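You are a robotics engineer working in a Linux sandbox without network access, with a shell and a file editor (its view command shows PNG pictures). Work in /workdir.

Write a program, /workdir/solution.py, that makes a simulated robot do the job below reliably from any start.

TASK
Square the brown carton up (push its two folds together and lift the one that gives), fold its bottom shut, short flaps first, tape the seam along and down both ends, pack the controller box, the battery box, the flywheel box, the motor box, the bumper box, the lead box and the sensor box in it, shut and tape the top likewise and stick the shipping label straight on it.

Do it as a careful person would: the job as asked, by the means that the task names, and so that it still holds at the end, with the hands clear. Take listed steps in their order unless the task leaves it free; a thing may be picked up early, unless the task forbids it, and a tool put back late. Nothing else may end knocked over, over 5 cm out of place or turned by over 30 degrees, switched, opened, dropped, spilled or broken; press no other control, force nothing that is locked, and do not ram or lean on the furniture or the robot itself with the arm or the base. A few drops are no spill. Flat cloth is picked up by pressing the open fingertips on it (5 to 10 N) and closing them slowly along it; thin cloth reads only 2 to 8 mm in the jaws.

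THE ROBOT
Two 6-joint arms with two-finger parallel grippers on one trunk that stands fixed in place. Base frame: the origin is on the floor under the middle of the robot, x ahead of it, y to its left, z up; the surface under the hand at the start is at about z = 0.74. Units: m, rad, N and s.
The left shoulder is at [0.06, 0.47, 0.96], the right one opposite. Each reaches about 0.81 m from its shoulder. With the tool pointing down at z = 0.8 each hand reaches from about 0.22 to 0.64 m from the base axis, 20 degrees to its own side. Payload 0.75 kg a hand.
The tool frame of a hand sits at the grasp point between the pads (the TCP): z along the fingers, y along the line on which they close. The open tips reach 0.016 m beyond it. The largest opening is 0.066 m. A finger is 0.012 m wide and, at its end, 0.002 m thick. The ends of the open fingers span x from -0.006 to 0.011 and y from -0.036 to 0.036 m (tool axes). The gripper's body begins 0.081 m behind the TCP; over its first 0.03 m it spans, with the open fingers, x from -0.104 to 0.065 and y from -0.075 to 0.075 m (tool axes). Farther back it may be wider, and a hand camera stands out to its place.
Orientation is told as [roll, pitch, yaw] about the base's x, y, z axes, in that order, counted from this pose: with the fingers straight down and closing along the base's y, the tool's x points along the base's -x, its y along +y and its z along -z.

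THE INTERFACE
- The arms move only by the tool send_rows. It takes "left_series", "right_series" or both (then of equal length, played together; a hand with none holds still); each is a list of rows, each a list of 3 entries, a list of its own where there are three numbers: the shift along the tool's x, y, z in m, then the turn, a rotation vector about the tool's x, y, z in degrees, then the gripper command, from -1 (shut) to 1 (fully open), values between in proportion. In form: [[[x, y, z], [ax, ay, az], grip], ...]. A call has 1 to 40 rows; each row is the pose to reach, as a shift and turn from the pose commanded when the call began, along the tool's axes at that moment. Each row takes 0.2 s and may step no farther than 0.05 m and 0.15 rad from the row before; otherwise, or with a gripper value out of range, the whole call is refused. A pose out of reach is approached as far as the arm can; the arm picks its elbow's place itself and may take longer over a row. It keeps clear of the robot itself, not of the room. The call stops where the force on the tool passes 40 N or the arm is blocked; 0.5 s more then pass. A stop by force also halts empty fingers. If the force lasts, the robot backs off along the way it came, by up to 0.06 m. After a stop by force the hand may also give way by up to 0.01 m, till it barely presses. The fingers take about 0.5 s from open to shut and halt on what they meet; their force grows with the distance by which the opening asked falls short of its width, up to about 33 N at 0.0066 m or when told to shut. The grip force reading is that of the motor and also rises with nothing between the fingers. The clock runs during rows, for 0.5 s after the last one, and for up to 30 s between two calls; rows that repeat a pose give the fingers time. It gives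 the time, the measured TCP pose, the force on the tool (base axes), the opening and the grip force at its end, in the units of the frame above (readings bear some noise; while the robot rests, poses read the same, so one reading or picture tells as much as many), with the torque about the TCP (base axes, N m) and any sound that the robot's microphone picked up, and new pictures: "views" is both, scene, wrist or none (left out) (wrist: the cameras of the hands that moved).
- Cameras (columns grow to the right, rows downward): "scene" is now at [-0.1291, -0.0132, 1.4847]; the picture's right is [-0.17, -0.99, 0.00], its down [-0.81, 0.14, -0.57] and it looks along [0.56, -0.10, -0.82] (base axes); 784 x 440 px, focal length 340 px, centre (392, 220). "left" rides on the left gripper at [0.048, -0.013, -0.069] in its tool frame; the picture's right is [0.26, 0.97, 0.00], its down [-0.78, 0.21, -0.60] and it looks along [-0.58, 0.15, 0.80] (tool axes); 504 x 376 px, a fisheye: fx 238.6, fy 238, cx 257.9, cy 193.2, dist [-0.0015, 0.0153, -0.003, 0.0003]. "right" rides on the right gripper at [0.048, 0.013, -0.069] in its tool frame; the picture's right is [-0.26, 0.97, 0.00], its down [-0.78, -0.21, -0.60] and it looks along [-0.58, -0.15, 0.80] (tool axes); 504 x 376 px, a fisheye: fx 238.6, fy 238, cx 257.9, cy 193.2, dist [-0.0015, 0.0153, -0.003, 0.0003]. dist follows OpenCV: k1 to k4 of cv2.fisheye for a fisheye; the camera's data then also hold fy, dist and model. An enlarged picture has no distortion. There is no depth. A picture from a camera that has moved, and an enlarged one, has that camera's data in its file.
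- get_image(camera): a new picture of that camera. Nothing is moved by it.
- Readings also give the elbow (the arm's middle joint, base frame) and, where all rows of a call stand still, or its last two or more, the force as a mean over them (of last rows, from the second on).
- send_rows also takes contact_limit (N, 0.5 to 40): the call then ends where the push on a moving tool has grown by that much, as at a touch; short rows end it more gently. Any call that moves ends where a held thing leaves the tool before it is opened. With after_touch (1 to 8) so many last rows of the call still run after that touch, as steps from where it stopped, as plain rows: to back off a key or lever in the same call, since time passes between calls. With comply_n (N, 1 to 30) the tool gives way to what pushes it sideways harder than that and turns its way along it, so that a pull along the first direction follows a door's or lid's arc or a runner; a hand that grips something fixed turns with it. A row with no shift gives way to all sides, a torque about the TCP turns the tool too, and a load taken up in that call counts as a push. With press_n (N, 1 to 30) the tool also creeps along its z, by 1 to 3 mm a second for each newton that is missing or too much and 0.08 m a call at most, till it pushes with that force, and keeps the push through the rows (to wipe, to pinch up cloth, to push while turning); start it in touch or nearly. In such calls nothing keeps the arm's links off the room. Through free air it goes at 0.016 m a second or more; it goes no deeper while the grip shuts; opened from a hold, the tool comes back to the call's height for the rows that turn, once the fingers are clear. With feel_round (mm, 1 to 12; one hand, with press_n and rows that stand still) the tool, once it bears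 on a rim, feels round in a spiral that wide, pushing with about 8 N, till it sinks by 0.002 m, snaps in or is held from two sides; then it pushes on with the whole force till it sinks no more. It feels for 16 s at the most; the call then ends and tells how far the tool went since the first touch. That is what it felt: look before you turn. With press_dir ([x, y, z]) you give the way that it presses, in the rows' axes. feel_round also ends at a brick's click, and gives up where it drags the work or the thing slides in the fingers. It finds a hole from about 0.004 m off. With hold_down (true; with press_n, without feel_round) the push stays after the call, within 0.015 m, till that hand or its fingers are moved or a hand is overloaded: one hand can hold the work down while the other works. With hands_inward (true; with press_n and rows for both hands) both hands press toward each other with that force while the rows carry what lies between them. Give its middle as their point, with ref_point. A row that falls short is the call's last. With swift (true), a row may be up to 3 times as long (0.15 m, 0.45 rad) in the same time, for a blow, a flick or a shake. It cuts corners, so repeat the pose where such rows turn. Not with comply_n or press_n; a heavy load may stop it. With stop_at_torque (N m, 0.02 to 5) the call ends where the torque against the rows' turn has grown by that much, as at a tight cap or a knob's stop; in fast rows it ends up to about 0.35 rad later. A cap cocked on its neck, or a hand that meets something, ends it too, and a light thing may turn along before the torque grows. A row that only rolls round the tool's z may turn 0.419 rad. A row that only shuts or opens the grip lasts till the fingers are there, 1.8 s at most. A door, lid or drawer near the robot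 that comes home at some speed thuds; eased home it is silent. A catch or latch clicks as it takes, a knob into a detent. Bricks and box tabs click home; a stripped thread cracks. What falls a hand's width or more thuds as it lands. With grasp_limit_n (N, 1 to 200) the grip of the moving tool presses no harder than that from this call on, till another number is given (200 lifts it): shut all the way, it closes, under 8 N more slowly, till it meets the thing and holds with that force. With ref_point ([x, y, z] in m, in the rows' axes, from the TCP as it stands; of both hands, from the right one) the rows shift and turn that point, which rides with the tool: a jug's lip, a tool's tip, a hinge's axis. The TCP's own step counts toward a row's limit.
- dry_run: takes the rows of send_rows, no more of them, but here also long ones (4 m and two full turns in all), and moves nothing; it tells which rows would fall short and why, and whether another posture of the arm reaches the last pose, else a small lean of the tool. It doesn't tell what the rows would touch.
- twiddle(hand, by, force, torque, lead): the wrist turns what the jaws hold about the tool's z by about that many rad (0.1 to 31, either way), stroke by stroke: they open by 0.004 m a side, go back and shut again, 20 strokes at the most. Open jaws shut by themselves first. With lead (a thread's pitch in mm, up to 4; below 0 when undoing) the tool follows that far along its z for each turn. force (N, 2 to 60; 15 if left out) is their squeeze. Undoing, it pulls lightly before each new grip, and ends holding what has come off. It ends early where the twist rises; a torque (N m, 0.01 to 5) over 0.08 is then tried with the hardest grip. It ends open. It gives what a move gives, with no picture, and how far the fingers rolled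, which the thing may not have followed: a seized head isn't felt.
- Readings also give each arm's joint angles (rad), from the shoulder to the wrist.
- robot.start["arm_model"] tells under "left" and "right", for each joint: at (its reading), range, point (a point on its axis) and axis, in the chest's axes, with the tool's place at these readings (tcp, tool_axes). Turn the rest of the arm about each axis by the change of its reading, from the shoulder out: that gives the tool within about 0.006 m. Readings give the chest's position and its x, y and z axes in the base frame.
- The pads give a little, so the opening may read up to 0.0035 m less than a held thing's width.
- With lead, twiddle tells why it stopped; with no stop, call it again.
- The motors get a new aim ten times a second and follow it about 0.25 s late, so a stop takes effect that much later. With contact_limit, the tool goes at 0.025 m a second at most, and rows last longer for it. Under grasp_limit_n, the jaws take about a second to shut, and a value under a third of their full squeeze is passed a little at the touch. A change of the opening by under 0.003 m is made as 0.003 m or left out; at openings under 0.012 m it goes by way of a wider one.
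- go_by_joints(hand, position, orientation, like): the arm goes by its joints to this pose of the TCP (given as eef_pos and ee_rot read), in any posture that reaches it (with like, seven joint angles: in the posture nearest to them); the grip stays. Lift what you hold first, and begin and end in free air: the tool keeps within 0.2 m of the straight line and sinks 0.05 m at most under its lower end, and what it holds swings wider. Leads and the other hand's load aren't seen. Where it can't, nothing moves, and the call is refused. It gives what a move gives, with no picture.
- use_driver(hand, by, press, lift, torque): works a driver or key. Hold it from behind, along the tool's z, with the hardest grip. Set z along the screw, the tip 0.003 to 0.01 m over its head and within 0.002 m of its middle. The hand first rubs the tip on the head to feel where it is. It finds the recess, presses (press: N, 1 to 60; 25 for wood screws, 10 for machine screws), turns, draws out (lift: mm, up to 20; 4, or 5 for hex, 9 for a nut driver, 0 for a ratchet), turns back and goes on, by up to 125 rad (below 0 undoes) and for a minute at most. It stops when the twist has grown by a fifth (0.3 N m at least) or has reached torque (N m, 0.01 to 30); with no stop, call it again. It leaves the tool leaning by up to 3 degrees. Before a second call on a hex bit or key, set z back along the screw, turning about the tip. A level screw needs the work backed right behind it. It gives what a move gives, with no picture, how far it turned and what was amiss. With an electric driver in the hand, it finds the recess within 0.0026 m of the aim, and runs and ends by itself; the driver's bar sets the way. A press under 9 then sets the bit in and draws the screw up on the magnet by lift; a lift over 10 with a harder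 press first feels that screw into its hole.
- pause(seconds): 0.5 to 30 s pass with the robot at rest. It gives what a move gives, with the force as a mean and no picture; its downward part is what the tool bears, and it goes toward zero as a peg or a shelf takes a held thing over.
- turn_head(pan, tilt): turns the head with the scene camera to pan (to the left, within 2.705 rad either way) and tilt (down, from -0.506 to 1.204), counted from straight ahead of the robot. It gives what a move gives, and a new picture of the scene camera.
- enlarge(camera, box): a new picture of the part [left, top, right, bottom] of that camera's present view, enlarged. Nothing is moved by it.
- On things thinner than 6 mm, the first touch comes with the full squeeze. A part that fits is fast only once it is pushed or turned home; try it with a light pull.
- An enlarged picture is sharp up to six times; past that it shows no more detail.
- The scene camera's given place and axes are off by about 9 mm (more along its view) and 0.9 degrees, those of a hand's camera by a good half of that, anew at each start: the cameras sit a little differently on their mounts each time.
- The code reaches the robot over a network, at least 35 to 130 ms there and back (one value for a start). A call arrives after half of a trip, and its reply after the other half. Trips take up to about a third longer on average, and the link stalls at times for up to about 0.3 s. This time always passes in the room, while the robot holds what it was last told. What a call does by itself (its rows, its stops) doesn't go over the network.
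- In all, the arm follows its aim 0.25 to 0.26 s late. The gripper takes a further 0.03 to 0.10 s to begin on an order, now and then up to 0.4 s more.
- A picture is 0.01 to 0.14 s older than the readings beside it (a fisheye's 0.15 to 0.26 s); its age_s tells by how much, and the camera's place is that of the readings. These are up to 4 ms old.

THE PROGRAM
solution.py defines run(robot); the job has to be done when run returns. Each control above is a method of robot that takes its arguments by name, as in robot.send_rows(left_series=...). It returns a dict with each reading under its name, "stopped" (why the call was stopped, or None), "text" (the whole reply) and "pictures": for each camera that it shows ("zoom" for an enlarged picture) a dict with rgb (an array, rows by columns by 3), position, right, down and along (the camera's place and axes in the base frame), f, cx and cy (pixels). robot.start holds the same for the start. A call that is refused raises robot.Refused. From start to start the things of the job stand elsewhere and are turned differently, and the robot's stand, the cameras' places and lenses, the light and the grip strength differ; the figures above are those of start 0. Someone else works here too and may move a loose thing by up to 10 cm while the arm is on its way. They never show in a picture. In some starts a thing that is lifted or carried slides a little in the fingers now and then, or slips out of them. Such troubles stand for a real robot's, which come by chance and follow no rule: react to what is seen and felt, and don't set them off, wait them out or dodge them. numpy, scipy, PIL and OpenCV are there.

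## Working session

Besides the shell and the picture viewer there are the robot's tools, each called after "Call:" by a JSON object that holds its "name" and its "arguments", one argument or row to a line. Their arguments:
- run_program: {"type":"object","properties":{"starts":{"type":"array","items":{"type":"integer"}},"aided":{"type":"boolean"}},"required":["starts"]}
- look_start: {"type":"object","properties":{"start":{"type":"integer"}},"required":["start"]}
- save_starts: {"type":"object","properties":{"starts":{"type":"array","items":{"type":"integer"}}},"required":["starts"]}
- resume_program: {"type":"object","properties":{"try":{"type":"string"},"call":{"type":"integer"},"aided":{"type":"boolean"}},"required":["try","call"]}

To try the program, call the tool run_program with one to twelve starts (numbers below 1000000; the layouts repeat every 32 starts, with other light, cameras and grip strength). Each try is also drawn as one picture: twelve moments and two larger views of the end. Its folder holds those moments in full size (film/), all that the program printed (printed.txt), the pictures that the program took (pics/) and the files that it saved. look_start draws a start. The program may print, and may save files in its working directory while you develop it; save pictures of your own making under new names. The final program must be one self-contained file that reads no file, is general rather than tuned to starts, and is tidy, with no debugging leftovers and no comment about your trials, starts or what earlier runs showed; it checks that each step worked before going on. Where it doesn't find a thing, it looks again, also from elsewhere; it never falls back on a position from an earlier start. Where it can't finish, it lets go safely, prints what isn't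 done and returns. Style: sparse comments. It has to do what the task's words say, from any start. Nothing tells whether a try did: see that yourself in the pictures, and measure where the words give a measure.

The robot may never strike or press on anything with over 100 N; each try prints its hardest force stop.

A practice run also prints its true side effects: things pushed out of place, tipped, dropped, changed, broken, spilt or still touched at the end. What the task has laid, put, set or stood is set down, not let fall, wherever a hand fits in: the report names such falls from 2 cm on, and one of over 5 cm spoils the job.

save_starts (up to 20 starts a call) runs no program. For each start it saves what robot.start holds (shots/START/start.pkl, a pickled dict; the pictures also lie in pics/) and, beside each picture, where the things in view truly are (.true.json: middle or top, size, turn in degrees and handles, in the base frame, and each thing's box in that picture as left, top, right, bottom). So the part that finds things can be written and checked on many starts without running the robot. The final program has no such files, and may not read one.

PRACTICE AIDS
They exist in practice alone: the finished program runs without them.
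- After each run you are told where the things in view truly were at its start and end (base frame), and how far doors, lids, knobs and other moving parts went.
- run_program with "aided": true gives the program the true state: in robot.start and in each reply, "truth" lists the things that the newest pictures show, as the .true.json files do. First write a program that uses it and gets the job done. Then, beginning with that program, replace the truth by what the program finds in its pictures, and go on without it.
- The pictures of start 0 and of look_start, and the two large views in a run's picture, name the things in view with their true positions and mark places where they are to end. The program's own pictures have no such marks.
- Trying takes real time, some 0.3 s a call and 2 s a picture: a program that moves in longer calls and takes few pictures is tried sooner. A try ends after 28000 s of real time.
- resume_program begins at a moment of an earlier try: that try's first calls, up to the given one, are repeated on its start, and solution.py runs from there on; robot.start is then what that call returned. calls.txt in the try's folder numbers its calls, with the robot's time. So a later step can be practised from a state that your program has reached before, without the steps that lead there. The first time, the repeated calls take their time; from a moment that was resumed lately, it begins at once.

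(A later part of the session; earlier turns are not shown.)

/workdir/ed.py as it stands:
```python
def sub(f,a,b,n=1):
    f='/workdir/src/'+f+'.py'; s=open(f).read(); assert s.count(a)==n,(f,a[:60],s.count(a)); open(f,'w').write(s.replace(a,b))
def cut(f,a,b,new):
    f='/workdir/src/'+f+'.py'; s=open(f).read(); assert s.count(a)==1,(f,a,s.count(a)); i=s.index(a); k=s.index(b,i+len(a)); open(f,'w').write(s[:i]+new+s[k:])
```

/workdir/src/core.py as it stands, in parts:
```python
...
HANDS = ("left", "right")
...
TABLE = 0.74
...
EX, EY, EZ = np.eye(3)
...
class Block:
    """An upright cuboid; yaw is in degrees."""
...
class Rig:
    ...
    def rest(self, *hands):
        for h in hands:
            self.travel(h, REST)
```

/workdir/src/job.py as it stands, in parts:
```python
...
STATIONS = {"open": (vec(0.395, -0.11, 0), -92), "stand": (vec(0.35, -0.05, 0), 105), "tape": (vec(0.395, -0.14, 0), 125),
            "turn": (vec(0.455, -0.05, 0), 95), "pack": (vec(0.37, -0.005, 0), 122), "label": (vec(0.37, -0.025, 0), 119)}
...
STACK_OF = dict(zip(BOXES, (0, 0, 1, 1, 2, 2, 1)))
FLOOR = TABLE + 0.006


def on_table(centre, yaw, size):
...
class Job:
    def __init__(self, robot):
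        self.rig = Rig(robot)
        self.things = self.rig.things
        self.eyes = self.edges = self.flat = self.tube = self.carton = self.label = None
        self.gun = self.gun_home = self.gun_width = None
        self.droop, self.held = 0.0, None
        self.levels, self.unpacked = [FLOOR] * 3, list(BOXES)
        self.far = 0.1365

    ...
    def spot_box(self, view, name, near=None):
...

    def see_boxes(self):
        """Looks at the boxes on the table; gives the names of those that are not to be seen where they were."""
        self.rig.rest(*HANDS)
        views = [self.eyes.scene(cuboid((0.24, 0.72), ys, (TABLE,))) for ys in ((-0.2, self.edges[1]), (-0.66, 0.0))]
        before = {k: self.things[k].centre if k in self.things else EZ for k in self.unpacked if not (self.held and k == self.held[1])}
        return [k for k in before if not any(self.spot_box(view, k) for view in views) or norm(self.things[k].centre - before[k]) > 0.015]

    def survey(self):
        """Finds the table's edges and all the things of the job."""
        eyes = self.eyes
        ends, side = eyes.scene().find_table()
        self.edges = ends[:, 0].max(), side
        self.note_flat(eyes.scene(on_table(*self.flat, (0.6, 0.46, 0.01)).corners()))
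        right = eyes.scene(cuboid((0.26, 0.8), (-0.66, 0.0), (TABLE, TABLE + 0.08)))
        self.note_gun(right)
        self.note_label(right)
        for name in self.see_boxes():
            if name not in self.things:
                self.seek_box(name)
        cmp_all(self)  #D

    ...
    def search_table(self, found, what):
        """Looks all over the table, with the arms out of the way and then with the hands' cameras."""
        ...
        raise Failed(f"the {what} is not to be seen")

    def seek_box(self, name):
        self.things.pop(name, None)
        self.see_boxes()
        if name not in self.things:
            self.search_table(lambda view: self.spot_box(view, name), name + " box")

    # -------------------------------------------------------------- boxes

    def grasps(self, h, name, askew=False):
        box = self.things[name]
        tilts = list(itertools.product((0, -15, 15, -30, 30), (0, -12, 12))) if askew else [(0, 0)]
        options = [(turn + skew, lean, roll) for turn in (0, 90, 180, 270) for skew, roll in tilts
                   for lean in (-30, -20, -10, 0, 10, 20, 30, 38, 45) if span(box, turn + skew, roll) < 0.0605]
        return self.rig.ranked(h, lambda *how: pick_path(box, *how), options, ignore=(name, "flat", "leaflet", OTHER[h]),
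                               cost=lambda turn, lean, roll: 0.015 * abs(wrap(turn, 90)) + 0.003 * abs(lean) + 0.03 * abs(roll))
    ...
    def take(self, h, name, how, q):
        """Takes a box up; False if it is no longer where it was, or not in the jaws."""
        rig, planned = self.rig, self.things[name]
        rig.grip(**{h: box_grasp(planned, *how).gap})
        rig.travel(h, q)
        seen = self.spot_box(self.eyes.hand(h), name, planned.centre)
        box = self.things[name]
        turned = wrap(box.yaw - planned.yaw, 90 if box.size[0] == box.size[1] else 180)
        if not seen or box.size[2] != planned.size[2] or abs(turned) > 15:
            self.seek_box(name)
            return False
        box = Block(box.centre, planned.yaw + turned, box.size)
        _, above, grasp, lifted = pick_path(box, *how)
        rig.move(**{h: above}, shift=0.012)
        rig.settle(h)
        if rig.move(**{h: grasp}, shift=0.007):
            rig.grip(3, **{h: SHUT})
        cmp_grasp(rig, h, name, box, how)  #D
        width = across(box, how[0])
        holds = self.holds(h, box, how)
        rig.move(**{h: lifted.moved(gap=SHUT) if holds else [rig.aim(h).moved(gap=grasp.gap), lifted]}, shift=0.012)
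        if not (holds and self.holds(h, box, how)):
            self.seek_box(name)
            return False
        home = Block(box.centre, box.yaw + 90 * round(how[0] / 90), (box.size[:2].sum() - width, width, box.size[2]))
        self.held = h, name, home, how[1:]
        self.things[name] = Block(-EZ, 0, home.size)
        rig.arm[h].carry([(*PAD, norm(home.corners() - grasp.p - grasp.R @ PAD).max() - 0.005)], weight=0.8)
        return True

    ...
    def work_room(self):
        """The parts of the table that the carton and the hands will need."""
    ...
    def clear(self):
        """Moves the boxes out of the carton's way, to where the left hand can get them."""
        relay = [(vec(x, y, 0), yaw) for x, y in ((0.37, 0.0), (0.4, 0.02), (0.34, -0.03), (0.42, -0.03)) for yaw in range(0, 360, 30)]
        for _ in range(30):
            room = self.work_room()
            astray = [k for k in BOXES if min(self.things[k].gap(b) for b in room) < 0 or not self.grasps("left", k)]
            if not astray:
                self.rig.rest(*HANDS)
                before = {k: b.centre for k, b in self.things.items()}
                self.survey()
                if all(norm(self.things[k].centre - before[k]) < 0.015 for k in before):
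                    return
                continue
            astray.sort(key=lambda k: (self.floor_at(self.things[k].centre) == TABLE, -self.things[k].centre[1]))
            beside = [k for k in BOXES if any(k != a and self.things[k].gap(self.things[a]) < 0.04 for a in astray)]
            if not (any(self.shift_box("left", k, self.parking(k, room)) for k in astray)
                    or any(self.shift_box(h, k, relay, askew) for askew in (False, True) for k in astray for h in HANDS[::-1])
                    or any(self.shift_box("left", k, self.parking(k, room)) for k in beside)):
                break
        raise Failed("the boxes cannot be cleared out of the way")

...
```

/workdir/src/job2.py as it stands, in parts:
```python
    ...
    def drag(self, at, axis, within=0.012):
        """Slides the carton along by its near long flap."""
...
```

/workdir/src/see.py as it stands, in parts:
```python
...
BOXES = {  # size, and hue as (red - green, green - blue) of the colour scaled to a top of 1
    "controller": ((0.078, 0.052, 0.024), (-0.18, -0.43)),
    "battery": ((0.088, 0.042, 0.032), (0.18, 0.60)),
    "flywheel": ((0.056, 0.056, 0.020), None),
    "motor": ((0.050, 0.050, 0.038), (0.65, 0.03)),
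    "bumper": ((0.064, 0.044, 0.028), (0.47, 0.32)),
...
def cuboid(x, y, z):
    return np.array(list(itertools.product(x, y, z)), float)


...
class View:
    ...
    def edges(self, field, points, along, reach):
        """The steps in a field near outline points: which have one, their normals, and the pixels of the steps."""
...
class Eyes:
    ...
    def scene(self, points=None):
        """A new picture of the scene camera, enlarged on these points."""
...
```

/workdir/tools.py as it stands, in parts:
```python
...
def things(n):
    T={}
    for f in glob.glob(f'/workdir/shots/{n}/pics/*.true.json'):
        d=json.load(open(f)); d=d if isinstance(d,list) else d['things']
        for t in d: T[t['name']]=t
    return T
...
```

```bash
cd /workdir; sed -n 460,830p src/job2.py; cat src/dev.py | sed -n 95,133p; cat mk.sh l.sh
```

```text
        return False

    def see_seam(self):
        """Which twelfths of the seam have tape on them, from its right end on; tape shows that the flaps are shut."""
        if self.see_flaps() < 50:
            return np.zeros(12, bool)
        carton = self.carton
        view = self.eyes.scene(Block(carton.at(), 0, (0.4, 0.4, 0.16)).corners())
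        seam = view.stripe(np.array([carton.at(along) for along in np.linspace(-0.108, 0.108, 12)]), carton.out(LEFT), carton.out(NEAR))
        log("seam", seam.round(2))  #D
        if (seam > 0.15).sum() > 2:
            self.place(Carton(carton.centre, carton.axis, carton.rim, CLOSED))
        return seam > 0.15

    def taped(self, depth):
        """Whether tape is to be seen down the right end and along the seam to its middle."""
        if not self.see_seam()[:6].all():
            return False
        carton = self.carton
        points = np.array([carton.at(-0.124, 0, -down) for down in (0.008, 0.026, depth)])
        end = self.eyes.peer("right", points[1], carton.out(LEFT) - 0.8 * EZ).stripe(points, EZ, carton.out(NEAR))
        self.rig.rest("right")
        log("taped", end.round(2))  #D
        return end.min() > 0.085

    def hold_taped(self):
        """Puts the left hand back on flaps that tape keeps shut."""
        rig = self.rig
        for _ in range(4):
            if not self.can_tape(self.carton, 1.7):
                self.shove(*self.taping_station())
            path = [straddling(self.carton, 0.06), straddling(self.carton, 0.01)]
            rig.enter({"left": rig.choose("left", lambda: path, [()], ignore=("carton",))[1]}, OPEN)
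            if self.see_carton():
                rig.move(left=path[1], shift=0.01)
                return
            rig.rest("left")
        raise Failed("the carton does not stay in its place")

    def tape_half(self, shut):
        """Shuts the flaps, holds them, and tapes the right end and half the seam; once more if the strip is faulty."""
        rig, holding = self.rig, False
        if self.gun_home:
            self.put_gun()
        for force, depth in ((6, 0.044), (8, 0.044), (6, 0.03), (9, 0.03), (7, 0.03)):
            if not holding:
                self.hold_taped() if self.see_seam().sum() > 2 else shut()
            if self.can_tape(self.carton):
                self.take_gun()
                rig.bear("left", straddling(self.carton), 23)
                try:
                    holding = not self.roll_strip(force)
                except Failed:
                    log("  roll_tape", traceback.format_exc()[-200:])  #D
                    holding = False
                    rig.move(right=rig.aim("right").moved(0.03 * EZ + 0.02 * unit(rig.aim("right").p - self.carton.at())), shift=0.01)
                self.put_gun()
                if holding and self.see_carton():
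                    continue
            holding = False
            rig.withdraw("left")
            rig.rest("left")
            if self.taped(depth):
                return
        raise Failed("the tape does not cover the seam and the end")

    def tape_bottom(self):
        self.tape_half(self.close_bottom)

    def tape_top(self):
        self.tape_half(self.close_top)

    def turn_round(self):
        """The gun cannot press on the left end hard enough, so the ends change places for a second, overlapping strip."""
        at, axis = self.taping_station()
        self.shove(at, axis - 180)

    # -------------------------------------------------------------- packing

    def lay_down(self):
        """Lays the carton on its side, with its open top toward the robot."""
        rig, (at, axis) = self.rig, STATIONS["turn"]
        at = at + max(self.edges[0] + 0.172 - at[0], 0) * EX
        for _ in range(4):
            self.keep_clear()
            self.shove(*STATIONS["tape"], 0.03)
            plans = self.approach(lambda h, carton, *how: sum(laying_down(h, carton, at, axis, *how), []),
                                  list(itertools.product((50, 56), (-90, 90), (-45, -35, -25, -15))), lambda lean, twist, first: -0.01 * lean, OPEN)
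            paths = {h: laying_down(h, self.carton, at, axis, *plans[h]) for h in HANDS}
            rig.both(lambda h: paths[h][0])
            rig.settle(*HANDS)
            rig.both(lambda h: paths[h][1], shift=0.005)
            rep(rig, "squeezed"); log(norm(rig.pose("left").tip - rig.pose("right").tip))  #D
            rig.both(lambda h: paths[h][2], shift=0.004, turn=0.04)
            rig.pause(2)
            for i in range(len(paths["left"][3])):
                moved = rig.both(lambda h: paths[h][3][i], shift=0.005)
                if not moved or i > 1 and rig.lag("left")[2] + rig.lag("right")[2] < -0.006:
                    break
            rep(rig, f"laid {i}")  #D
            tips = [rig.pose(h).tip for h in HANDS]
            laid = norm(tips[0] - tips[1]) > 0.195 and max(tips[0][2], tips[1][2]) < TABLE + 0.195
            rig.both(lambda h: [rig.pose(h).moved(push=k * rig.aim(h).push) for k in (1, 0.6, 0.3)] + paths[h][4], shift=0.005)
            self.tube, self.far = (vec(*at[:2], TABLE), axis - 180, 90), 0.056
            self.things["flat"] = on_table(at, axis, (0.248, 0.273, 0.178))
            standing = self.things.pop("carton")
            rig.rest(*HANDS)
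            self.things["carton"] = standing
            if not self.stands(False if laid else None):
                return
        raise Failed("the carton cannot be laid on its side")

    def turn_upright(self):
        self.stand_up(UPRIGHT)

    def stow(self):
        """Sets the box in the left hand down on its stack; False if it has swung round in the jaws or is lost."""
        rig, (_, name, home, (lean, _, slide)) = self.rig, self.held
        stack = STACK_OF[name]
        for _ in range(4):
            spot = Block((*self.carton.at(STACKS[stack][0])[:2], self.levels[stack] + home.size[2] / 2), self.carton.axis, home.size)
            path = stowing(self.carton, spot, lean, slide)
            score, q = rig.rate("left", path, ("carton", "table", "right", *BOXES))
            if score:
                rig.travel("left", q, pace=0.8)
                if self.see_carton():
                    break
            self.drag(*STATIONS["pack"], 0.025 if score else 0.01)
        else:
            raise Failed("the carton does not stay in its place")
        if self.holds_box():
            grasp = box_grasp(home, 0, lean, 0, slide)
            swing = self.eyes.hand("left").find_swing(name, rig.pose("left"), (home.corners() - grasp.p) @ grasp.R)
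            log("   swing", swing); cmp_held(self)  #D
            if abs(swing) > 20:
                self.put()
                return False
            rig.settle("left")
            rig.move(left=[pose.moved(gap=SHUT) for pose in path[1:-1]], shift=0.01)
            rig.settle("left", tries=2)
            rig.lower("left", path[-1], np.arange(0.012, -0.017, -0.004))
        placed, top = self.holds_box(), spot.top + rig.pose("left").p[2] - path[-1].p[2]
        self.release(spot, path[-1])
        rig.move(left=[pose for pose in path[-2::-1] if pose.p[2] > rig.aim("left").p[2] - 0.005], shift=0.015)
        cmp_box(rig, name, spot, round(top - spot.top, 3), "put")  #D
        if placed:
            self.levels[stack] = np.clip(top, spot.top - 0.003, spot.top + 0.03)
        elif not self.lies_in_carton(name):
            self.seek_box(name)
            return False
        return True

    def lies_in_carton(self, name):
        view = self.eyes.peer("left", self.carton.at(up=-0.08), -EZ, 0.15, (0.26, 0.32))
        fits = (view.find_box(name, None, level) for level in {FLOOR, *self.levels})
        return any(share > 0.45 and self.things["carton"].distance(box.centre) < 0 for box, share in fits)

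    def pack_box(self, name):
        for _ in range(8):
            found = self.packing_grasps(name, self.things[name])
            log("pack", name, found and found[0][0])  #D
            if not found:
                self.restage(name)
            elif self.take("left", name, *found[0]) and self.stow():
                return
        raise Failed(f"the {name} box cannot be packed")

    def pack(self):
        self.drag(*STATIONS["pack"])
        while self.unpacked:
            self.pack_box(self.unpacked[0])
            del self.things[self.unpacked.pop(0)]
        self.rig.rest("left")

    def restage(self, name):
        """Moves a box to where it can be taken in the way that its stack needs."""
        size, room = self.things[name].size, [on_table(self.carton.centre, self.carton.axis, BODY + (0.12, 0.12, 0))]
        spots = (spot for spot in self.parking(name, room) if self.packing_grasps(name, on_table(*spot, size)))
        if not self.shift_box("left", name, list(itertools.islice(spots, 30))):
            raise Failed(f"the {name} box is out of reach")

    def fold_top(self):
        """With the boxes under them the short flaps cannot be creased flat, so the right hand wedges both down."""
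        rig = self.rig

        def first(h, carton):
            return pinning(carton) if h == "left" else wedging(carton)

        def path(h, carton, *how):
            return (first(h, carton) + changing_flaps(h, carton, *how) + [long_flap(h, carton, a, *how, off=-0.02) for a in range(0, 91, 15)]
                    + [straddling(carton, 0.01)] * (h == "left"))

        plans = self.approach(path, list(itertools.product((15, 30, 45, 60), (41, 49))), lambda skew, lean: 0.004 * skew)
        short = {h: first(h, self.carton) for h in HANDS}
        rig.both(lambda h: short[h][0])
        rig.settle(*HANDS)
        if not (rig.both(lambda h: short[h][1:-2], shift=0.008) and rig.move(right=short["right"][-2:], shift=0.004)) or rig.lag("right")[2] < -0.016:
            return self.let_go()
        rep(rig, "wedge"); snap(self, self.carton.at(), 0.2, "top flap")  #D
        far, near = ({h: plans[h]} for h in HANDS)
        rig.move(left=changing_flaps("left", self.carton, *plans["left"]), shift=0.012)
        if not self.turn_flaps(far, 0, 56):
            return self.let_go()
        rep(rig, "far"); snap(self, self.carton.at(), 0.2, "top flap")  #D
        rig.move(right=changing_flaps("right", self.carton, *plans["right"]), shift=0.012)
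        return self.hold_shut(plans) if self.turn_flaps(far, 63, 90) and self.turn_flaps(near, 0, 90) else self.let_go()

    def close_top(self):
        for _ in range(4):
            if self.see_flaps() < 30:
                self.drag(*self.taping_station())
            if self.fold_long_flaps() if min(self.carton.angles[::2]) > 80 else self.fold_top():
                return
        raise Failed("the top flaps will not shut")

    # -------------------------------------------------------------- label

    def see_label(self):
        """Looks at the label on its feeder; True if it is where it was."""
        was = self.label
        if not (was and self.note_label(self.eyes.scene(on_table(was[0], 0, (0.4, 0.4, 0.08)).corners()))):
            self.search_table(self.note_label, "label")
            return False
        return norm(self.label[0] - was[0]) < 0.006 and abs(self.label[1] - was[1]) < 4

    def label_ways(self, steepest):
        options = [(pitch, roll) for pitch in (15, 22, 30, 38, 45) for roll in (1, -1) if pitch <= steepest]
        return self.rig.ranked("right", lambda *how: peeling(*self.label, *how), options, lambda pitch, roll: 0.007 * pitch, ("feeder", "leaflet"))

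    def peel_label(self):
        """Takes the label off its feeder; gives the side that the hand is rolled to."""
        rig = self.rig
        for _ in range(4):
            self.see_label()
            if not self.label_ways(38):
                self.shove(*STATIONS["label"], 0.018)
            how, q = next(iter(self.label_ways(45)), (None, None))
            if how is None:
                break
            path = peeling(*self.label, *how)
            rig.enter({"right": q}, path[0].gap)
            if not self.see_label():
                continue
            rig.move(right=path[1], shift=0.01)
            rig.settle("right")
            if rig.move(right=path[2], shift=0.005):
                rig.grip(3, right=SHUT)
                log("peel", how); rep(rig, "pinch", "right")  #D
                rig.move(right=path[3:], shift=0.005)
                rig.arm["right"].carry(LABEL_LOAD)
                return how[1]
            rig.move(right=path[1::-1], shift=0.01)
        raise Failed("the label cannot be taken off its feeder")

    def sight_label(self, profile):
        spot = self.carton.at(0, LABEL_OFF)
        found = self.eyes.scene(Block(spot + 0.03 * EZ, 0, (0.2, 0.3, 0.06)).corners()).find_label_over(spot, self.carton.axis, profile)
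        cmp_label(self, *found)  #D
        return found

    def bring_label(self, roll):
        """The right hand brings the label over the carton, and the left one waits beside it."""
        rig = self.rig
        for _ in range(4):
            self.see_carton()
            carton = self.carton
            how, q = rig.choose("right", lambda *how: sum(labelling(carton.at(0, LABEL_OFF), carton.axis, *how), []),
                                itertools.product((28, 32, 36), (roll,)), lambda pitch, roll: 0.01 * pitch, ("carton", "left"))
            rig.travel("right", q, pace=0.6)
            waiting = [dabbing(carton, 0.12, 0.05), dabbing(carton, 0.05), dabbing(carton, -0.05)]
            rig.enter({"left": rig.choose("left", lambda: waiting, [()], ignore=("carton", "right"))[1]}, waiting[0].gap)
            if self.see_carton():
                self.place(carton)
                return how
            rig.rest("left")
        raise Failed("the carton does not stay in its place")

    def lay_label(self, pitch, roll):
        """Lines the label up by eye and lays it down; gives the hand's way out, or None if it has no label."""
        rig = self.rig
        goal = spot, axis = self.carton.at(0, LABEL_OFF), self.carton.axis
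        for _ in range(4):
            lay, away = labelling(spot, axis, pitch, roll)
            rig.move(right=lay[1], shift=0.006)
            rig.settle("right")
            centre, yaw, share = self.sight_label(label_profile(pitch, pitch + 13, 0.016))
            if share < 0.3:
                rig.move(right=lay[0])
                return None
            if norm(centre - goal[0]) < 0.003 and abs(yaw - goal[1]) < 2:
                break
            spot, axis = goal[0] + rot_z(rad(goal[1] - yaw)) @ (spot - centre), axis + goal[1] - yaw
        rig.move(right=lay[2:], shift=0.004)
        return away

    def dab(self, along, gap=0.034):
        rig = self.rig
        rig.move(left=[rig.aim("left").moved(0.01 * EZ), dabbing(self.carton, along, 0.01, gap)], shift=0.008)
        rig.bear("left", dabbing(self.carton, along, 0, gap), 11)

    def stick_label(self):
        rig, away = self.rig, None
        for _ in range(3):
            away = self.lay_label(*self.bring_label(self.peel_label()))
            rig.arm["right"].carry()
            if away:
                break
            rig.rest(*HANDS)
        else:
            raise Failed("the label does not come off its feeder")
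        rig.move(left=dabbing(self.carton, 0.045, 0.02), shift=0.01)
        for along in (0.045, 0.018, -0.006):
            self.dab(along)
        rig.grip(3, right=away[0].gap)
        rig.move(right=away, shift=0.004)
        rig.rest("right")
        for along in (-0.02, -0.035, -0.05):
            self.dab(along, 0.02)
        for along in np.linspace(-0.048, 0.048, 6):
            self.dab(along, 0.054)
        rig.withdraw("left")
        rig.rest("left")
        self.see_carton()
        centre, yaw, share = self.sight_label([(-0.057, 0), (0.057, 0)])
        if share < 0.6 or abs(yaw - self.carton.axis) > 6:
            raise Failed("the label does not lie flat and straight on the carton")

    # -------------------------------------------------------------- troubles

    def stand_clear(self):
        """Puts down what the hands hold and takes them out of the way, as far as that can be done."""
        rig = self.rig

        def leave(h):
            if rig.clearance(h, rig.joints(h)[None])[0] < 0.01:
                if not (self.gun_home if h == "right" else self.held):
                    rig.grip(2, **{h: max(rig.width(h), 0.03)})
                rig.withdraw(h)

        for h in HANDS:
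            rig.arm[h].lose(rig.joints(h))
        for action in (lambda: leave("right"), lambda: leave("left"), lambda: self.held and self.put(),
                       lambda: self.gun_home and self.put_gun(), lambda: rig.rest("left"), lambda: rig.rest("right")):
            with contextlib.suppress(Failed, rig.robot.Refused):
                action()


STEPS = (("calibrating the cameras", Job.calibrate), ("finding the things", Job.survey), ("making room", Job.clear),
         ("squaring the carton", Job.square), ("standing it up", Job.stand_up),
         ("shutting and taping its bottom", Job.tape_bottom), ("turning it round", Job.turn_round), ("taping the other end", Job.tape_bottom),
         ("laying it down", Job.lay_down), ("standing it upright", Job.turn_upright), ("packing the boxes", Job.pack),
         ("shutting and taping its top", Job.tape_top), ("turning it round", Job.turn_round), ("taping the other end", Job.tape_top),
         ("sticking the label on", Job.stick_label))


def run(robot):
    job = Job(robot)
    for done, (_, step) in enumerate(STEPS):
        for _ in range(2):
            try:
                step(job)
                break
            except (Failed, robot.Refused) as trouble:
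                print(f"Trouble: {trouble}.")
                job.stand_clear()
        else:
            print("Not done: " + ", ".join(what for what, _ in STEPS[done:]) + ".")
            return
    print("The carton is packed, taped and labelled.")
        if id(o) in memo: return ("__ref__", id(o))
        memo[id(o)] = o
        return ("__dict__", id(o), {k: (v * 0 if k == "rgb" else {} if k == "pictures" else freeze(v, memo)) for k, v in o.items()})
    if isinstance(o, (list, tuple)): return ("__seq__", type(o), [freeze(v, memo) for v in o])
    return o
def thaw(o, memo, robot):
    if not isinstance(o, tuple): return o
    if o[0] == "__robot__": return robot
    if o[0] == "__ref__": return memo[o[1]]
    if o[0] == "__seq__": return o[1](thaw(v, memo, robot) for v in o[2])
    if o[0] == "__dict__":
        d = memo[o[1]] = {}; d.update({k: thaw(v, memo, robot) for k, v in o[2].items()}); return d
    x = memo[o[2]] = object.__new__(globals()[o[1]]); x.__dict__ = thaw(o[3], memo, robot); return x
def ck(j, name):
    import zlib
    r = j.rig.robot; open(f"{name}.ck", "wb").write(zlib.compress(pickle.dumps((r.n, name, r.truth, freeze(j, {}))))); log(f"CK {name} #{r.n} t={j.rig.last['t']:.0f}")
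def snap(j, P=(0.4, -0.05, 0.85), r=0.2, key="carton"):
    j.eyes.scene(Block(P, 0, (r, 2 * r, r)).corners())
    if key: tr(j.rig, key)
def dev_run(robot, steps):
    import zlib
    robot = Counter(robot)
    if STATE:
        robot.n, name, robot.truth, st = pickle.loads(zlib.decompress(STATE)); robot.note(robot.start); j = thaw(st, {}, robot)
        if name in steps: steps = steps[steps.index(name) + 1:]
    else: j = Job(robot)
    for k, v in dict(held=None, levels=[FLOOR] * 3, unpacked=list(BOXES)).items(): j.__dict__.setdefault(k, v)
    if j.eyes: j.eyes.__dict__.setdefault("brink", None)
    for s in steps:
        for attempt in range(2):
            try:
                n = s.rstrip("0123456789"); (getattr(j, n) if hasattr(j, n) else lambda: globals()[n](j))(); ck(j, s); break
            except Exception as e:
                log(f"FAIL #{robot.n}", ">".join(f"{f.name}:{f.lineno}" for f in traceback.extract_tb(e.__traceback__)[1:]), repr(e))
                if not isinstance(e, (Failed, robot.Refused)): return
                j.stand_clear()
        else: return
    log("DONE")
STOP = None
#!/bin/bash
# mk.sh "step1 step2 ..." [resume.ck] [extra.py]
cd /workdir; cat src/core.py src/see.py src/paths.py src/job.py src/job2.py src/dev.py $3 > solution.py
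python3 - "$1" "$2" <<'PY'
import sys,pickle,zlib
f=open('solution.py','a'); f.write('\ndef run(robot): dev_run(robot, %r)\n'%sys.argv[1].split())
if sys.argv[2]:
    b=open(sys.argv[2],'rb').read(); f.write('STATE = %r\n'%b); print('resume',sys.argv[2].split('/')[1],'at call',pickle.loads(zlib.decompress(b))[0])
PY
python3 -m pyflakes solution.py 2>/dev/null | grep -i undefined; python3 -c "compile(open('solution.py').read(),'s','exec')"
#!/bin/bash
# l.sh RUNGLOB [lines] : logs (X exclude, G include, W width)
cd /workdir; for R in $(ls -d runs/${1}*); do echo "== $R"; cut -c1-${W:-170} $R/log.txt | grep -Ev "${X:-^$}" | grep -E "${G:-.}" | tail -${2:-40}; done
```

```bash
cd /workdir; cat > /tmp/e.py <<'E'
from ed import *
sub('job','''FLOOR = TABLE + 0.006
''','''FLOOR = TABLE + 0.006
NOWHERE = Block(-EZ, 0, (0.01, 0.01, 0.01))
''')
sub('job','''        self.things = self.rig.things
''','''        self.things = self.rig.things
        self.things.update(dict.fromkeys(BOXES, NOWHERE))
''')
cut('job','    def see_boxes(self):','    def survey(self):','''    def see_boxes(self):
        self.rig.rest(*HANDS)
        views = [self.eyes.scene(cuboid((0.24, 0.72), ys, (TABLE,))) for ys in ((-0.2, self.edges[1]), (-0.66, 0.0))]
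        for name in self.unpacked:
            if not (self.held and name == self.held[1]):
                any(self.spot_box(view, name) for view in views)

''')
sub('job','''        for name in self.see_boxes():
            if name not in self.things:
                self.seek_box(name)
''','''        self.see_boxes()
        self.seek_lost()
''')
cut('job','    def seek_box(self, name):','    # -------------------------------------------------------------- boxes','''    def seek_lost(self):
        for name in self.unpacked:
            if self.things[name] is NOWHERE and not (self.held and name == self.held[1]):
                self.search_table(lambda view: self.spot_box(view, name), name + " box")

    def seek_box(self, name):
        self.things[name] = NOWHERE
        self.see_boxes()
        self.seek_lost()

''')
sub('job','''        self.things[name] = Block(-EZ, 0, home.size)
''','''        self.things[name] = NOWHERE
''')
sub('job','''        for _ in range(30):
            room = self.work_room()
''','''        self.seek_lost()
        for _ in range(30):
            room = self.work_room()
''')
sub('job2','''        self.drag(*STATIONS["pack"])
        while''','''        self.seek_lost()
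        self.drag(*STATIONS["pack"])
        while''')
E
python3 /tmp/e.py; grep -n "see_boxes" src/*.py; cat ed.py; ./mk.sh "$(cat ALL)"
```

```text
src/job.py:108:    def see_boxes(self):
src/job.py:124:        self.see_boxes()
src/job.py:169:        self.see_boxes()
src/job.py:246:                self.see_boxes()
src/job.py:334:        self.see_boxes()
def sub(f,a,b,n=1):
    f='/workdir/src/'+f+'.py'; s=open(f).read(); assert s.count(a)==n,(f,a[:60],s.count(a)); open(f,'w').write(s.replace(a,b))
def cut(f,a,b,new):
    f='/workdir/src/'+f+'.py'; s=open(f).read(); assert s.count(a)==1,(f,a,s.count(a)); i=s.index(a); k=s.index(b,i+len(a)); open(f,'w').write(s[:i]+new+s[k:])
```

Call:
{"name": "run_program", "arguments": {
  "starts": [1,2,3,4,6,7],
  "aided": true
}}

```text
start 1: the program ran to its end; ended at 2128 s after 1081 calls; force stops 0; side effects: none; picture: runs/108_start1/film.png
truly, at the start (base frame, m): controller box middle [0.465, 0.075, 0.752], turned -106.0 degrees; brown carton inside top [0.372, -0.105, 0.828], turned -90.0 degrees; battery box middle [0.331, 0.24, 0.756], turned 174.0 degrees; flywheel box middle [0.632, -0.171, 0.75], turned 14.0 degrees; motor box middle [0.287, 0.041, 0.759], turned -163.0 degrees; bumper box middle [0.338, 0.142, 0.754], turned -97.0 degrees; lead box middle [0.565, 0.105, 0.753], turned 107.0 degrees; sensor box middle [0.627, 0.19, 0.751], turned 164.0 degrees; shipping label middle [0.673, -0.392, 0.815], turned -104.0 degrees; brown carton left bottom flap middle [0.327, -0.07, 0.749], turned to 0.0 degrees (shut 90.0, open 0.0); brown carton left wall middle [0.417, -0.07, 0.749], turned to 2.0 degrees (shut 90.0, open 0.0); brown carton front bottom flap middle [0.323, -0.105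, 0.742], turned to 0.0 degrees (shut 90.0, open 0.0); brown carton left top flap middle [0.507, -0.07, 0.749], turned to 0.0 degrees (shut 90.0, open 0.0); brown carton back bottom flap middle [0.323, -0.275, 0.752], turned to 0.0 degrees (shut 90.0, open 0.0); brown carton front top flap middle [0.511, -0.105, 0.742], turned to 0.0 degrees (shut 90.0, open 0.0); brown carton back wall middle [0.417, -0.275, 0.752], turned to 178.0 degrees (shut 90.0, open 0.0)
truly, at the end (base frame, m): brown carton middle [0.458, -0.096, 0.792], turned -54.0 degrees; controller box middle [0.341, -0.087, 0.759], turned -55.0 degrees; brown carton inside top [0.388, -0.147, 0.748], turned -54.0 degrees; battery box middle [0.343, -0.089, 0.792], turned 125.0 degrees; flywheel box middle [0.384, -0.151, 0.753], turned 34.0 degrees; motor box middle [0.386, -0.15, 0.782], turned -145.0 degrees; bumper box middle [0.427, -0.21, 0.761], turned -55.0 degrees; lead box middle [0.426, -0.209, 0.788], turned 125.0 degrees; sensor box middle [0.384, -0.149, 0.812], turned -145.0 degrees; shipping label middle [0.428, -0.12, 0.845], turned 36.0 degrees; red tape gun middle [0.5, -0.449, 0.769], turned 5.0 degrees; brown carton right top flap middle [0.434, -0.208, 0.839], turned to 89.9 degrees (shut 90.0, open 0.0); brown carton right wall middle [0.459, -0.243, 0.792], turned to 91.7 degrees (shut 90.0, open 0.0)
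truly, parts that move: brown carton left bottom flap turns from 90 (shut) to 0 (open) degrees: 0 at the start, -0.4 to 154.5 on the way, 89.7 at the end; brown carton left wall turns from 90 (shut) to 0 (open) degrees: 2 at the start, 2 to 96.8 on the way, 91.7 at the end; brown carton front bottom flap turns from 90 (shut) to 0 (open) degrees: 0 at the start, 0 to 90.4 on the way, 90 at the end; brown carton left top flap turns from 90 (shut) to 0 (open) degrees: 0 at the start, 0 to 98.7 on the way, 89.9 at the end; brown carton back bottom flap turns from 90 (shut) to 0 (open) degrees: 0 at the start, -0.3 to 90.4 on the way, 90 at the end; brown carton front top flap turns from 90 (shut) to 0 (open) degrees: 0 at the start, -0.5 to 90.3 on the way, 90.2 at the end; brown carton back wall turns from 90 (shut) to 0 (open) degrees: 178 at the start, 45 to 178 on the way, 88.3 at the end; brown carton right bottom flap turns from 90 (shut) to 0 (open) degrees: -0 at the start, -0 to 154.6 on the way, 89.7 at the end

start 2: the program ran to its end; ended at 2220 s after 1186 calls; force stops 0; side effects: none; picture: runs/108_start2/film.png
truly, at the start (base frame, m): brown carton middle [0.376, -0.067, 0.742], turned -92.0 degrees; controller box middle [0.386, 0.13, 0.752], turned 84.0 degrees; brown carton inside top [0.332, -0.066, 0.828], turned -92.0 degrees; battery box middle [0.32, 0.267, 0.756], turned 79.0 degrees; flywheel box middle [0.592, 0.249, 0.75], turned 153.0 degrees; motor box middle [0.303, 0.11, 0.759], turned -119.0 degrees; bumper box middle [0.469, 0.324, 0.754], turned 142.0 degrees; lead box middle [0.539, 0.07, 0.753], turned 148.0 degrees; sensor box middle [0.465, 0.179, 0.751], turned 143.0 degrees; shipping label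 middle [0.675, -0.374, 0.815], turned -58.0 degrees; brown carton left bottom flap middle [0.287, -0.029, 0.749], turned to 0.0 degrees (shut 90.0, open 0.0); brown carton front bottom flap middle [0.282, -0.064, 0.742], turned to 0.0 degrees (shut 90.0, open 0.0); brown carton left wall middle [0.377, -0.032, 0.749], turned to 2.0 degrees (shut 90.0, open 0.0); brown carton back bottom flap middle [0.277, -0.234, 0.752], turned to 0.0 degrees (shut 90.0, open 0.0); brown carton back wall middle [0.371, -0.237, 0.752], turned to 178.0 degrees (shut 90.0, open 0.0); brown carton left top flap middle [0.467, -0.035, 0.749], turned to 0.0 degrees (shut 90.0, open 0.0)
truly, at the end (base frame, m): brown carton middle [0.46, -0.098, 0.792], turned -52.0 degrees; controller box middle [0.343, -0.092, 0.759], turned -54.0 degrees; brown carton inside top [0.391, -0.151, 0.748], turned -52.0 degrees; battery box middle [0.341, -0.093, 0.787], turned -55.0 degrees; flywheel box middle [0.384, -0.155, 0.753], turned -56.0 degrees; motor box middle [0.385, -0.153, 0.782], turned -144.0 degrees; bumper box middle [0.425, -0.216, 0.761], turned -55.0 degrees; lead box middle [0.426, -0.215, 0.788], turned 125.0 degrees; sensor box middle [0.386, -0.156, 0.812], turned -145.0 degrees; shipping label middle [0.675, -0.374, 0.815], turned -58.0 degrees; red tape gun middle [0.435, -0.429, 0.769], turned 14.0 degrees; brown carton right top flap middle [0.439, -0.21, 0.839], turned to 89.9 degrees (shut 90.0, open 0.0); brown carton right wall middle [0.464, -0.245, 0.792], turned to 91.7 degrees (shut 90.0, open 0.0); brown carton back top flap middle [0.353, -0.174, 0.843], turned to 90.1 degrees (shut 90.0, open 0.0)
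truly, parts that move: brown carton left bottom flap turns from 90 (shut) to 0 (open) degrees: 0 at the start, -0.8 to 153.9 on the way, 89.7 at the end; brown carton front bottom flap turns from 90 (shut) to 0 (open) degrees: 0 at the start, 0 to 90.4 on the way, 90 at the end; brown carton left wall turns from 90 (shut) to 0 (open) degrees: 2 at the start, 2 to 135 on the way, 91.7 at the end; brown carton back bottom flap turns from 90 (shut) to 0 (open) degrees: 0 at the start, -0.3 to 90.4 on the way, 90 at the end; brown carton back wall turns from 90 (shut) to 0 (open) degrees: 178 at the start, 45 to 178 on the way, 88.3 at the end; brown carton left top flap turns from 90 (shut) to 0 (open) degrees: 0 at the start, 0 to 108.3 on the way, 89.9 at the end; brown carton right bottom flap turns from 90 (shut) to 0 (open) degrees: -0 at the start, -1.7 to 154.3 on the way, 89.7 at the end; brown carton front top flap turns from 90 (shut) to 0 (open) degrees: 0 at the start, -1.1 to 90.3 on the way, 90.2 at the end

start 3: the program ran to its end; ended at 1881 s after 919 calls; force stops 0; side effects: none; picture: runs/108_start3/film.png
truly, at the start (base frame, m): brown carton middle [0.489, -0.05, 0.742], turned -92.0 degrees; controller box middle [0.505, 0.13, 0.752], turned -101.0 degrees; brown carton inside top [0.444, -0.049, 0.828], turned -92.0 degrees; battery box middle [0.381, 0.266, 0.756], turned 0.0 degrees; flywheel box middle [0.304, 0.369, 0.75], turned 136.0 degrees; motor box middle [0.312, 0.184, 0.759], turned 14.0 degrees; bumper box middle [0.422, 0.351, 0.754], turned 41.0 degrees; lead box middle [0.595, 0.228, 0.753], turned -96.0 degrees; sensor box middle [0.404, 0.164, 0.751], turned 42.0 degrees; shipping label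 middle [0.668, -0.286, 0.815], turned -66.0 degrees; brown carton front bottom flap middle [0.395, -0.048, 0.742], turned to 0.0 degrees (shut 90.0, open 0.0); brown carton left bottom flap middle [0.4, -0.013, 0.749], turned to 0.0 degrees (shut 90.0, open 0.0); brown carton back bottom flap middle [0.39, -0.217, 0.752], turned to 0.0 degrees (shut 90.0, open 0.0); brown carton right bottom flap middle [0.393, -0.253, 0.745], turned to -0.0 degrees (shut 90.0, open 0.0); brown carton left wall middle [0.49, -0.015, 0.749], turned to 2.0 degrees (shut 90.0, open 0.0); brown carton back wall middle [0.484, -0.22, 0.752], turned to 178.0 degrees (shut 90.0, open 0.0)
truly, at the end (base frame, m): brown carton middle [0.469, -0.109, 0.792], turned -54.0 degrees; controller box middle [0.356, -0.103, 0.759], turned 125.0 degrees; brown carton inside top [0.398, -0.16, 0.748], turned -54.0 degrees; battery box middle [0.354, -0.102, 0.787], turned 123.0 degrees; flywheel box middle [0.394, -0.166, 0.753], turned -147.0 degrees; motor box middle [0.396, -0.165, 0.782], turned -55.0 degrees; bumper box middle [0.437, -0.225, 0.761], turned 124.0 degrees; lead box middle [0.436, -0.224, 0.788], turned -56.0 degrees; sensor box middle [0.397, -0.166, 0.812], turned -146.0 degrees; shipping label middle [0.433, -0.137, 0.845], turned 36.0 degrees; red tape gun middle [0.434, -0.388, 0.769], turned 5.0 degrees; brown carton right top flap middle [0.444, -0.22, 0.839], turned to 89.9 degrees (shut 90.0, open 0.0); brown carton right wall middle [0.468, -0.256, 0.792], turned to 91.9 degrees (shut 90.0, open 0.0); brown carton back top flap middle [0.359, -0.18, 0.843], turned to 90.0 degrees (shut 90.0, open 0.0); brown carton back wall middle [0.324, -0.206, 0.792], turned to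 88.1 degrees (shut 90.0, open 0.0)
truly, parts that move: brown carton front bottom flap turns from 90 (shut) to 0 (open) degrees: 0 at the start, 0 to 90.4 on the way, 90 at the end; brown carton left bottom flap turns from 90 (shut) to 0 (open) degrees: 0 at the start, 0 to 153.8 on the way, 89.7 at the end; brown carton back bottom flap turns from 90 (shut) to 0 (open) degrees: 0 at the start, 0 to 90.4 on the way, 90 at the end; brown carton right bottom flap turns from 90 (shut) to 0 (open) degrees: -0 at the start, -1.8 to 154.2 on the way, 89.7 at the end; brown carton left wall turns from 90 (shut) to 0 (open) degrees: 2 at the start, 2 to 135 on the way, 91.9 at the end; brown carton back wall turns from 90 (shut) to 0 (open) degrees: 178 at the start, 45 to 178 on the way, 88.1 at the end; brown carton left top flap turns from 90 (shut) to 0 (open) degrees: 0 at the start, -0.4 to 97.8 on the way, 89.9 at the end; brown carton front top flap turns from 90 (shut) to 0 (open) degrees: 0 at the start, -0.5 to 90.3 on the way, 90.2 at the end

start 4: the program ran to its end; ended at 2089 s after 1031 calls; force stops 0; side effects: none; picture: runs/108_start4/film.png
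truly, at the start (base frame, m): controller box middle [0.466, 0.359, 0.752], turned -38.0 degrees; brown carton inside top [0.353, -0.086, 0.828], turned -99.0 degrees; battery box middle [0.438, 0.121, 0.756], turned 152.0 degrees; flywheel box middle [0.603, -0.037, 0.75], turned 142.0 degrees; motor box middle [0.294, 0.127, 0.759], turned -130.0 degrees; bumper box middle [0.623, 0.192, 0.754], turned -89.0 degrees; lead box middle [0.578, 0.109, 0.753], turned -19.0 degrees; sensor box middle [0.404, 0.208, 0.751], turned -10.0 degrees; shipping label middle [0.696, -0.303, 0.815], turned -105.0 degrees; brown carton left bottom flap middle [0.314, -0.044, 0.749], turned to 0.0 degrees (shut 90.0, open 0.0); brown carton front bottom flap middle [0.305, -0.079, 0.742], turned to 0.0 degrees (shut 90.0, open 0.0); brown carton left wall middle [0.403, -0.059, 0.749], turned to 2.0 degrees (shut 90.0, open 0.0); brown carton back bottom flap middle [0.278, -0.246, 0.752], turned to 0.0 degrees (shut 90.0, open 0.0); brown carton back wall middle [0.37, -0.261, 0.752], turned to 178.0 degrees (shut 90.0, open 0.0); brown carton left top flap middle [0.492, -0.073, 0.749], turned to 0.0 degrees (shut 90.0, open 0.0); brown carton front top flap middle [0.49, -0.108, 0.742], turned to 0.0 degrees (shut 90.0, open 0.0)
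truly, at the end (base frame, m): brown carton middle [0.452, 0.005, 0.792], turned -65.0 degrees; controller box middle [0.34, 0.036, 0.759], turned -65.0 degrees; brown carton inside top [0.373, -0.032, 0.748], turned -65.0 degrees; battery box middle [0.341, 0.038, 0.787], turned 112.0 degrees; flywheel box middle [0.369, -0.034, 0.753], turned -158.0 degrees; motor box middle [0.365, -0.034, 0.782], turned 23.0 degrees; bumper box middle [0.399, -0.095, 0.761], turned -66.0 degrees; lead box middle [0.401, -0.098, 0.788], turned -66.0 degrees; sensor box middle [0.371, -0.032, 0.812], turned 25.0 degrees; shipping label middle [0.408, -0.012, 0.845], turned 23.0 degrees; red tape gun middle [0.449, -0.471, 0.769], turned 12.0 degrees
truly, parts that move: brown carton left bottom flap turns from 90 (shut) to 0 (open) degrees: 0 at the start, 0 to 151.2 on the way, 89.7 at the end; brown carton front bottom flap turns from 90 (shut) to 0 (open) degrees: 0 at the start, 0 to 90.4 on the way, 90 at the end; brown carton left wall turns from 90 (shut) to 0 (open) degrees: 2 at the start, 2 to 96.3 on the way, 91.9 at the end; brown carton back bottom flap turns from 90 (shut) to 0 (open) degrees: 0 at the start, -0.3 to 90.3 on the way, 90 at the end; brown carton back wall turns from 90 (shut) to 0 (open) degrees: 178 at the start, 45 to 178 on the way, 88.1 at the end; brown carton left top flap turns from 90 (shut) to 0 (open) degrees: 0 at the start, -0.2 to 101.1 on the way, 89.9 at the end; brown carton front top flap turns from 90 (shut) to 0 (open) degrees: 0 at the start, -1 to 90.3 on the way, 90.1 at the end; brown carton back top flap turns from 90 (shut) to 0 (open) degrees: 0 at the start, -0.2 to 90.3 on the way, 89.9 at the end

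start 6: the program ran to its end; ended at 2221 s after 1109 calls; force stops 0; side effects: sp label is still touched; picture: runs/108_start6/film.png
truly, at the start (base frame, m): brown carton middle [0.44, 0.01, 0.742], turned -97.0 degrees; controller box middle [0.433, 0.253, 0.752], turned -36.0 degrees; brown carton inside top [0.395, 0.016, 0.828], turned -97.0 degrees; battery box middle [0.346, 0.374, 0.756], turned -58.0 degrees; flywheel box middle [0.462, 0.429, 0.75], turned 15.0 degrees; motor box middle [0.335, 0.206, 0.759], turned -43.0 degrees; bumper box middle [0.635, 0.118, 0.754], turned 131.0 degrees; lead box middle [0.552, 0.309, 0.753], turned 155.0 degrees; sensor box middle [0.557, 0.212, 0.751], turned 35.0 degrees; shipping label middle [0.72, -0.287, 0.815], turned -95.0 degrees; brown carton back bottom flap middle [0.325, -0.146, 0.752], turned to 0.0 degrees (shut 90.0, open 0.0); brown carton back wall middle [0.418, -0.158, 0.752], turned to 178.0 degrees (shut 90.0, open 0.0); brown carton front bottom flap middle [0.347, 0.022, 0.742], turned to 0.0 degrees (shut 90.0, open 0.0); brown carton left bottom flap middle [0.355, 0.057, 0.749], turned to 0.0 degrees (shut 90.0, open 0.0); brown carton left wall middle [0.444, 0.045, 0.749], turned to 2.0 degrees (shut 90.0, open 0.0); brown carton back top flap middle [0.511, -0.17, 0.752], turned to 0.0 degrees (shut 90.0, open 0.0)
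truly, at the end (base frame, m): brown carton middle [0.487, -0.094, 0.792], turned -54.0 degrees; brown carton inside top [0.417, -0.145, 0.748], turned -54.0 degrees; shipping label middle [0.347, -0.562, 1.028], turned -18.0 degrees; red tape gun middle [0.483, -0.396, 0.769], turned 0.0 degrees; brown carton right top flap middle [0.464, -0.206, 0.839], turned to 90.0 degrees (shut 90.0, open 0.0)
truly, parts that move: brown carton back bottom flap turns from 90 (shut) to 0 (open) degrees: 0 at the start, -0.6 to 90.4 on the way, 90 at the end; brown carton back wall turns from 90 (shut) to 0 (open) degrees: 178 at the start, 45 to 178 on the way, 88.4 at the end; brown carton front bottom flap turns from 90 (shut) to 0 (open) degrees: 0 at the start, -0.5 to 90.4 on the way, 90 at the end; brown carton left bottom flap turns from 90 (shut) to 0 (open) degrees: 0 at the start, -1 to 152.4 on the way, 89.8 at the end; brown carton left wall turns from 90 (shut) to 0 (open) degrees: 2 at the start, 2 to 92.8 on the way, 91.6 at the end; brown carton back top flap turns from 90 (shut) to 0 (open) degrees: 0 at the start, -1.5 to 90.3 on the way, 90.3 at the end; brown carton right bottom flap turns from 90 (shut) to 0 (open) degrees: -0 at the start, -0.4 to 154.4 on the way, 89.8 at the end; brown carton left top flap turns from 90 (shut) to 0 (open) degrees: 0 at the start, -2 to 107.2 on the way, 90 at the end

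start 7: the program ran to its end; ended at 232 s after 93 calls; force stops 0; side effects: none; picture: runs/108_start7/film.png
truly, at the start (base frame, m): controller box middle [0.527, 0.411, 0.752], turned 75.0 degrees; brown carton inside top [0.422, 0.045, 0.828], turned -90.0 degrees; battery box middle [0.318, 0.339, 0.756], turned -110.0 degrees; flywheel box middle [0.687, 0.157, 0.75], turned -78.0 degrees; motor box middle [0.431, 0.338, 0.759], turned -42.0 degrees; bumper box middle [0.568, 0.209, 0.754], turned 19.0 degrees; lead box middle [0.658, -0.143, 0.753], turned -175.0 degrees; sensor box middle [0.439, 0.256, 0.751], turned -141.0 degrees; shipping label middle [0.717, -0.24, 0.815], turned -90.0 degrees; brown carton back bottom flap middle [0.373, -0.125, 0.752], turned to 0.0 degrees (shut 90.0, open 0.0); brown carton back wall middle [0.467, -0.125, 0.752], turned to 178.0 degrees (shut 90.0, open 0.0); brown carton front bottom flap middle [0.373, 0.045, 0.742], turned to 0.0 degrees (shut 90.0, open 0.0); brown carton left bottom flap middle [0.377, 0.08, 0.749], turned to 0.0 degrees (shut 90.0, open 0.0); brown carton left wall middle [0.467, 0.08, 0.749], turned to 2.0 degrees (shut 90.0, open 0.0); brown carton back top flap middle [0.561, -0.125, 0.752], turned to 0.0 degrees (shut 90.0, open 0.0); brown carton front top flap middle [0.561, 0.045, 0.742], turned to 0.0 degrees (shut 90.0, open 0.0)
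truly, at the end (base frame, m): brown carton middle [0.467, 0.045, 0.742], turned -90.0 degrees; controller box middle [0.527, 0.411, 0.752], turned 75.0 degrees; brown carton inside top [0.422, 0.045, 0.828], turned -90.0 degrees; battery box middle [0.318, 0.339, 0.756], turned -110.0 degrees; flywheel box middle [0.687, 0.157, 0.75], turned -78.0 degrees; motor box middle [0.431, 0.338, 0.759], turned -42.0 degrees; bumper box middle [0.568, 0.209, 0.754], turned 19.0 degrees; lead box middle [0.658, -0.143, 0.753], turned -175.0 degrees; sensor box middle [0.373, 0.528, 0.751], turned -89.0 degrees; shipping label middle [0.717, -0.24, 0.815], turned -90.0 degrees; red tape gun middle [0.486, -0.358, 0.769], turned 5.0 degrees
truly, parts that move: brown carton back bottom flap turns from 90 (shut) to 0 (open) degrees: 0 at the start, 0 to 0 on the way, 0 at the end; brown carton back wall turns from 90 (shut) to 0 (open) degrees: 178 at the start, 178 to 178 on the way, 178 at the end; brown carton front bottom flap turns from 90 (shut) to 0 (open) degrees: 0 at the start, 0 to 0 on the way, 0 at the end; brown carton left bottom flap turns from 90 (shut) to 0 (open) degrees: 0 at the start, 0 to 0 on the way, 0 at the end; brown carton left wall turns from 90 (shut) to 0 (open) degrees: 2 at the start, 2 to 2 on the way, 2 at the end; brown carton back top flap turns from 90 (shut) to 0 (open) degrees: 0 at the start, 0 to 0 on the way, 0 at the end; brown carton front top flap turns from 90 (shut) to 0 (open) degrees: 0 at the start, 0 to 0 on the way, 0 at the end; brown carton left top flap turns from 90 (shut) to 0 (open) degrees: 0 at the start, 0 to 0 on the way, 0 at the end
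```

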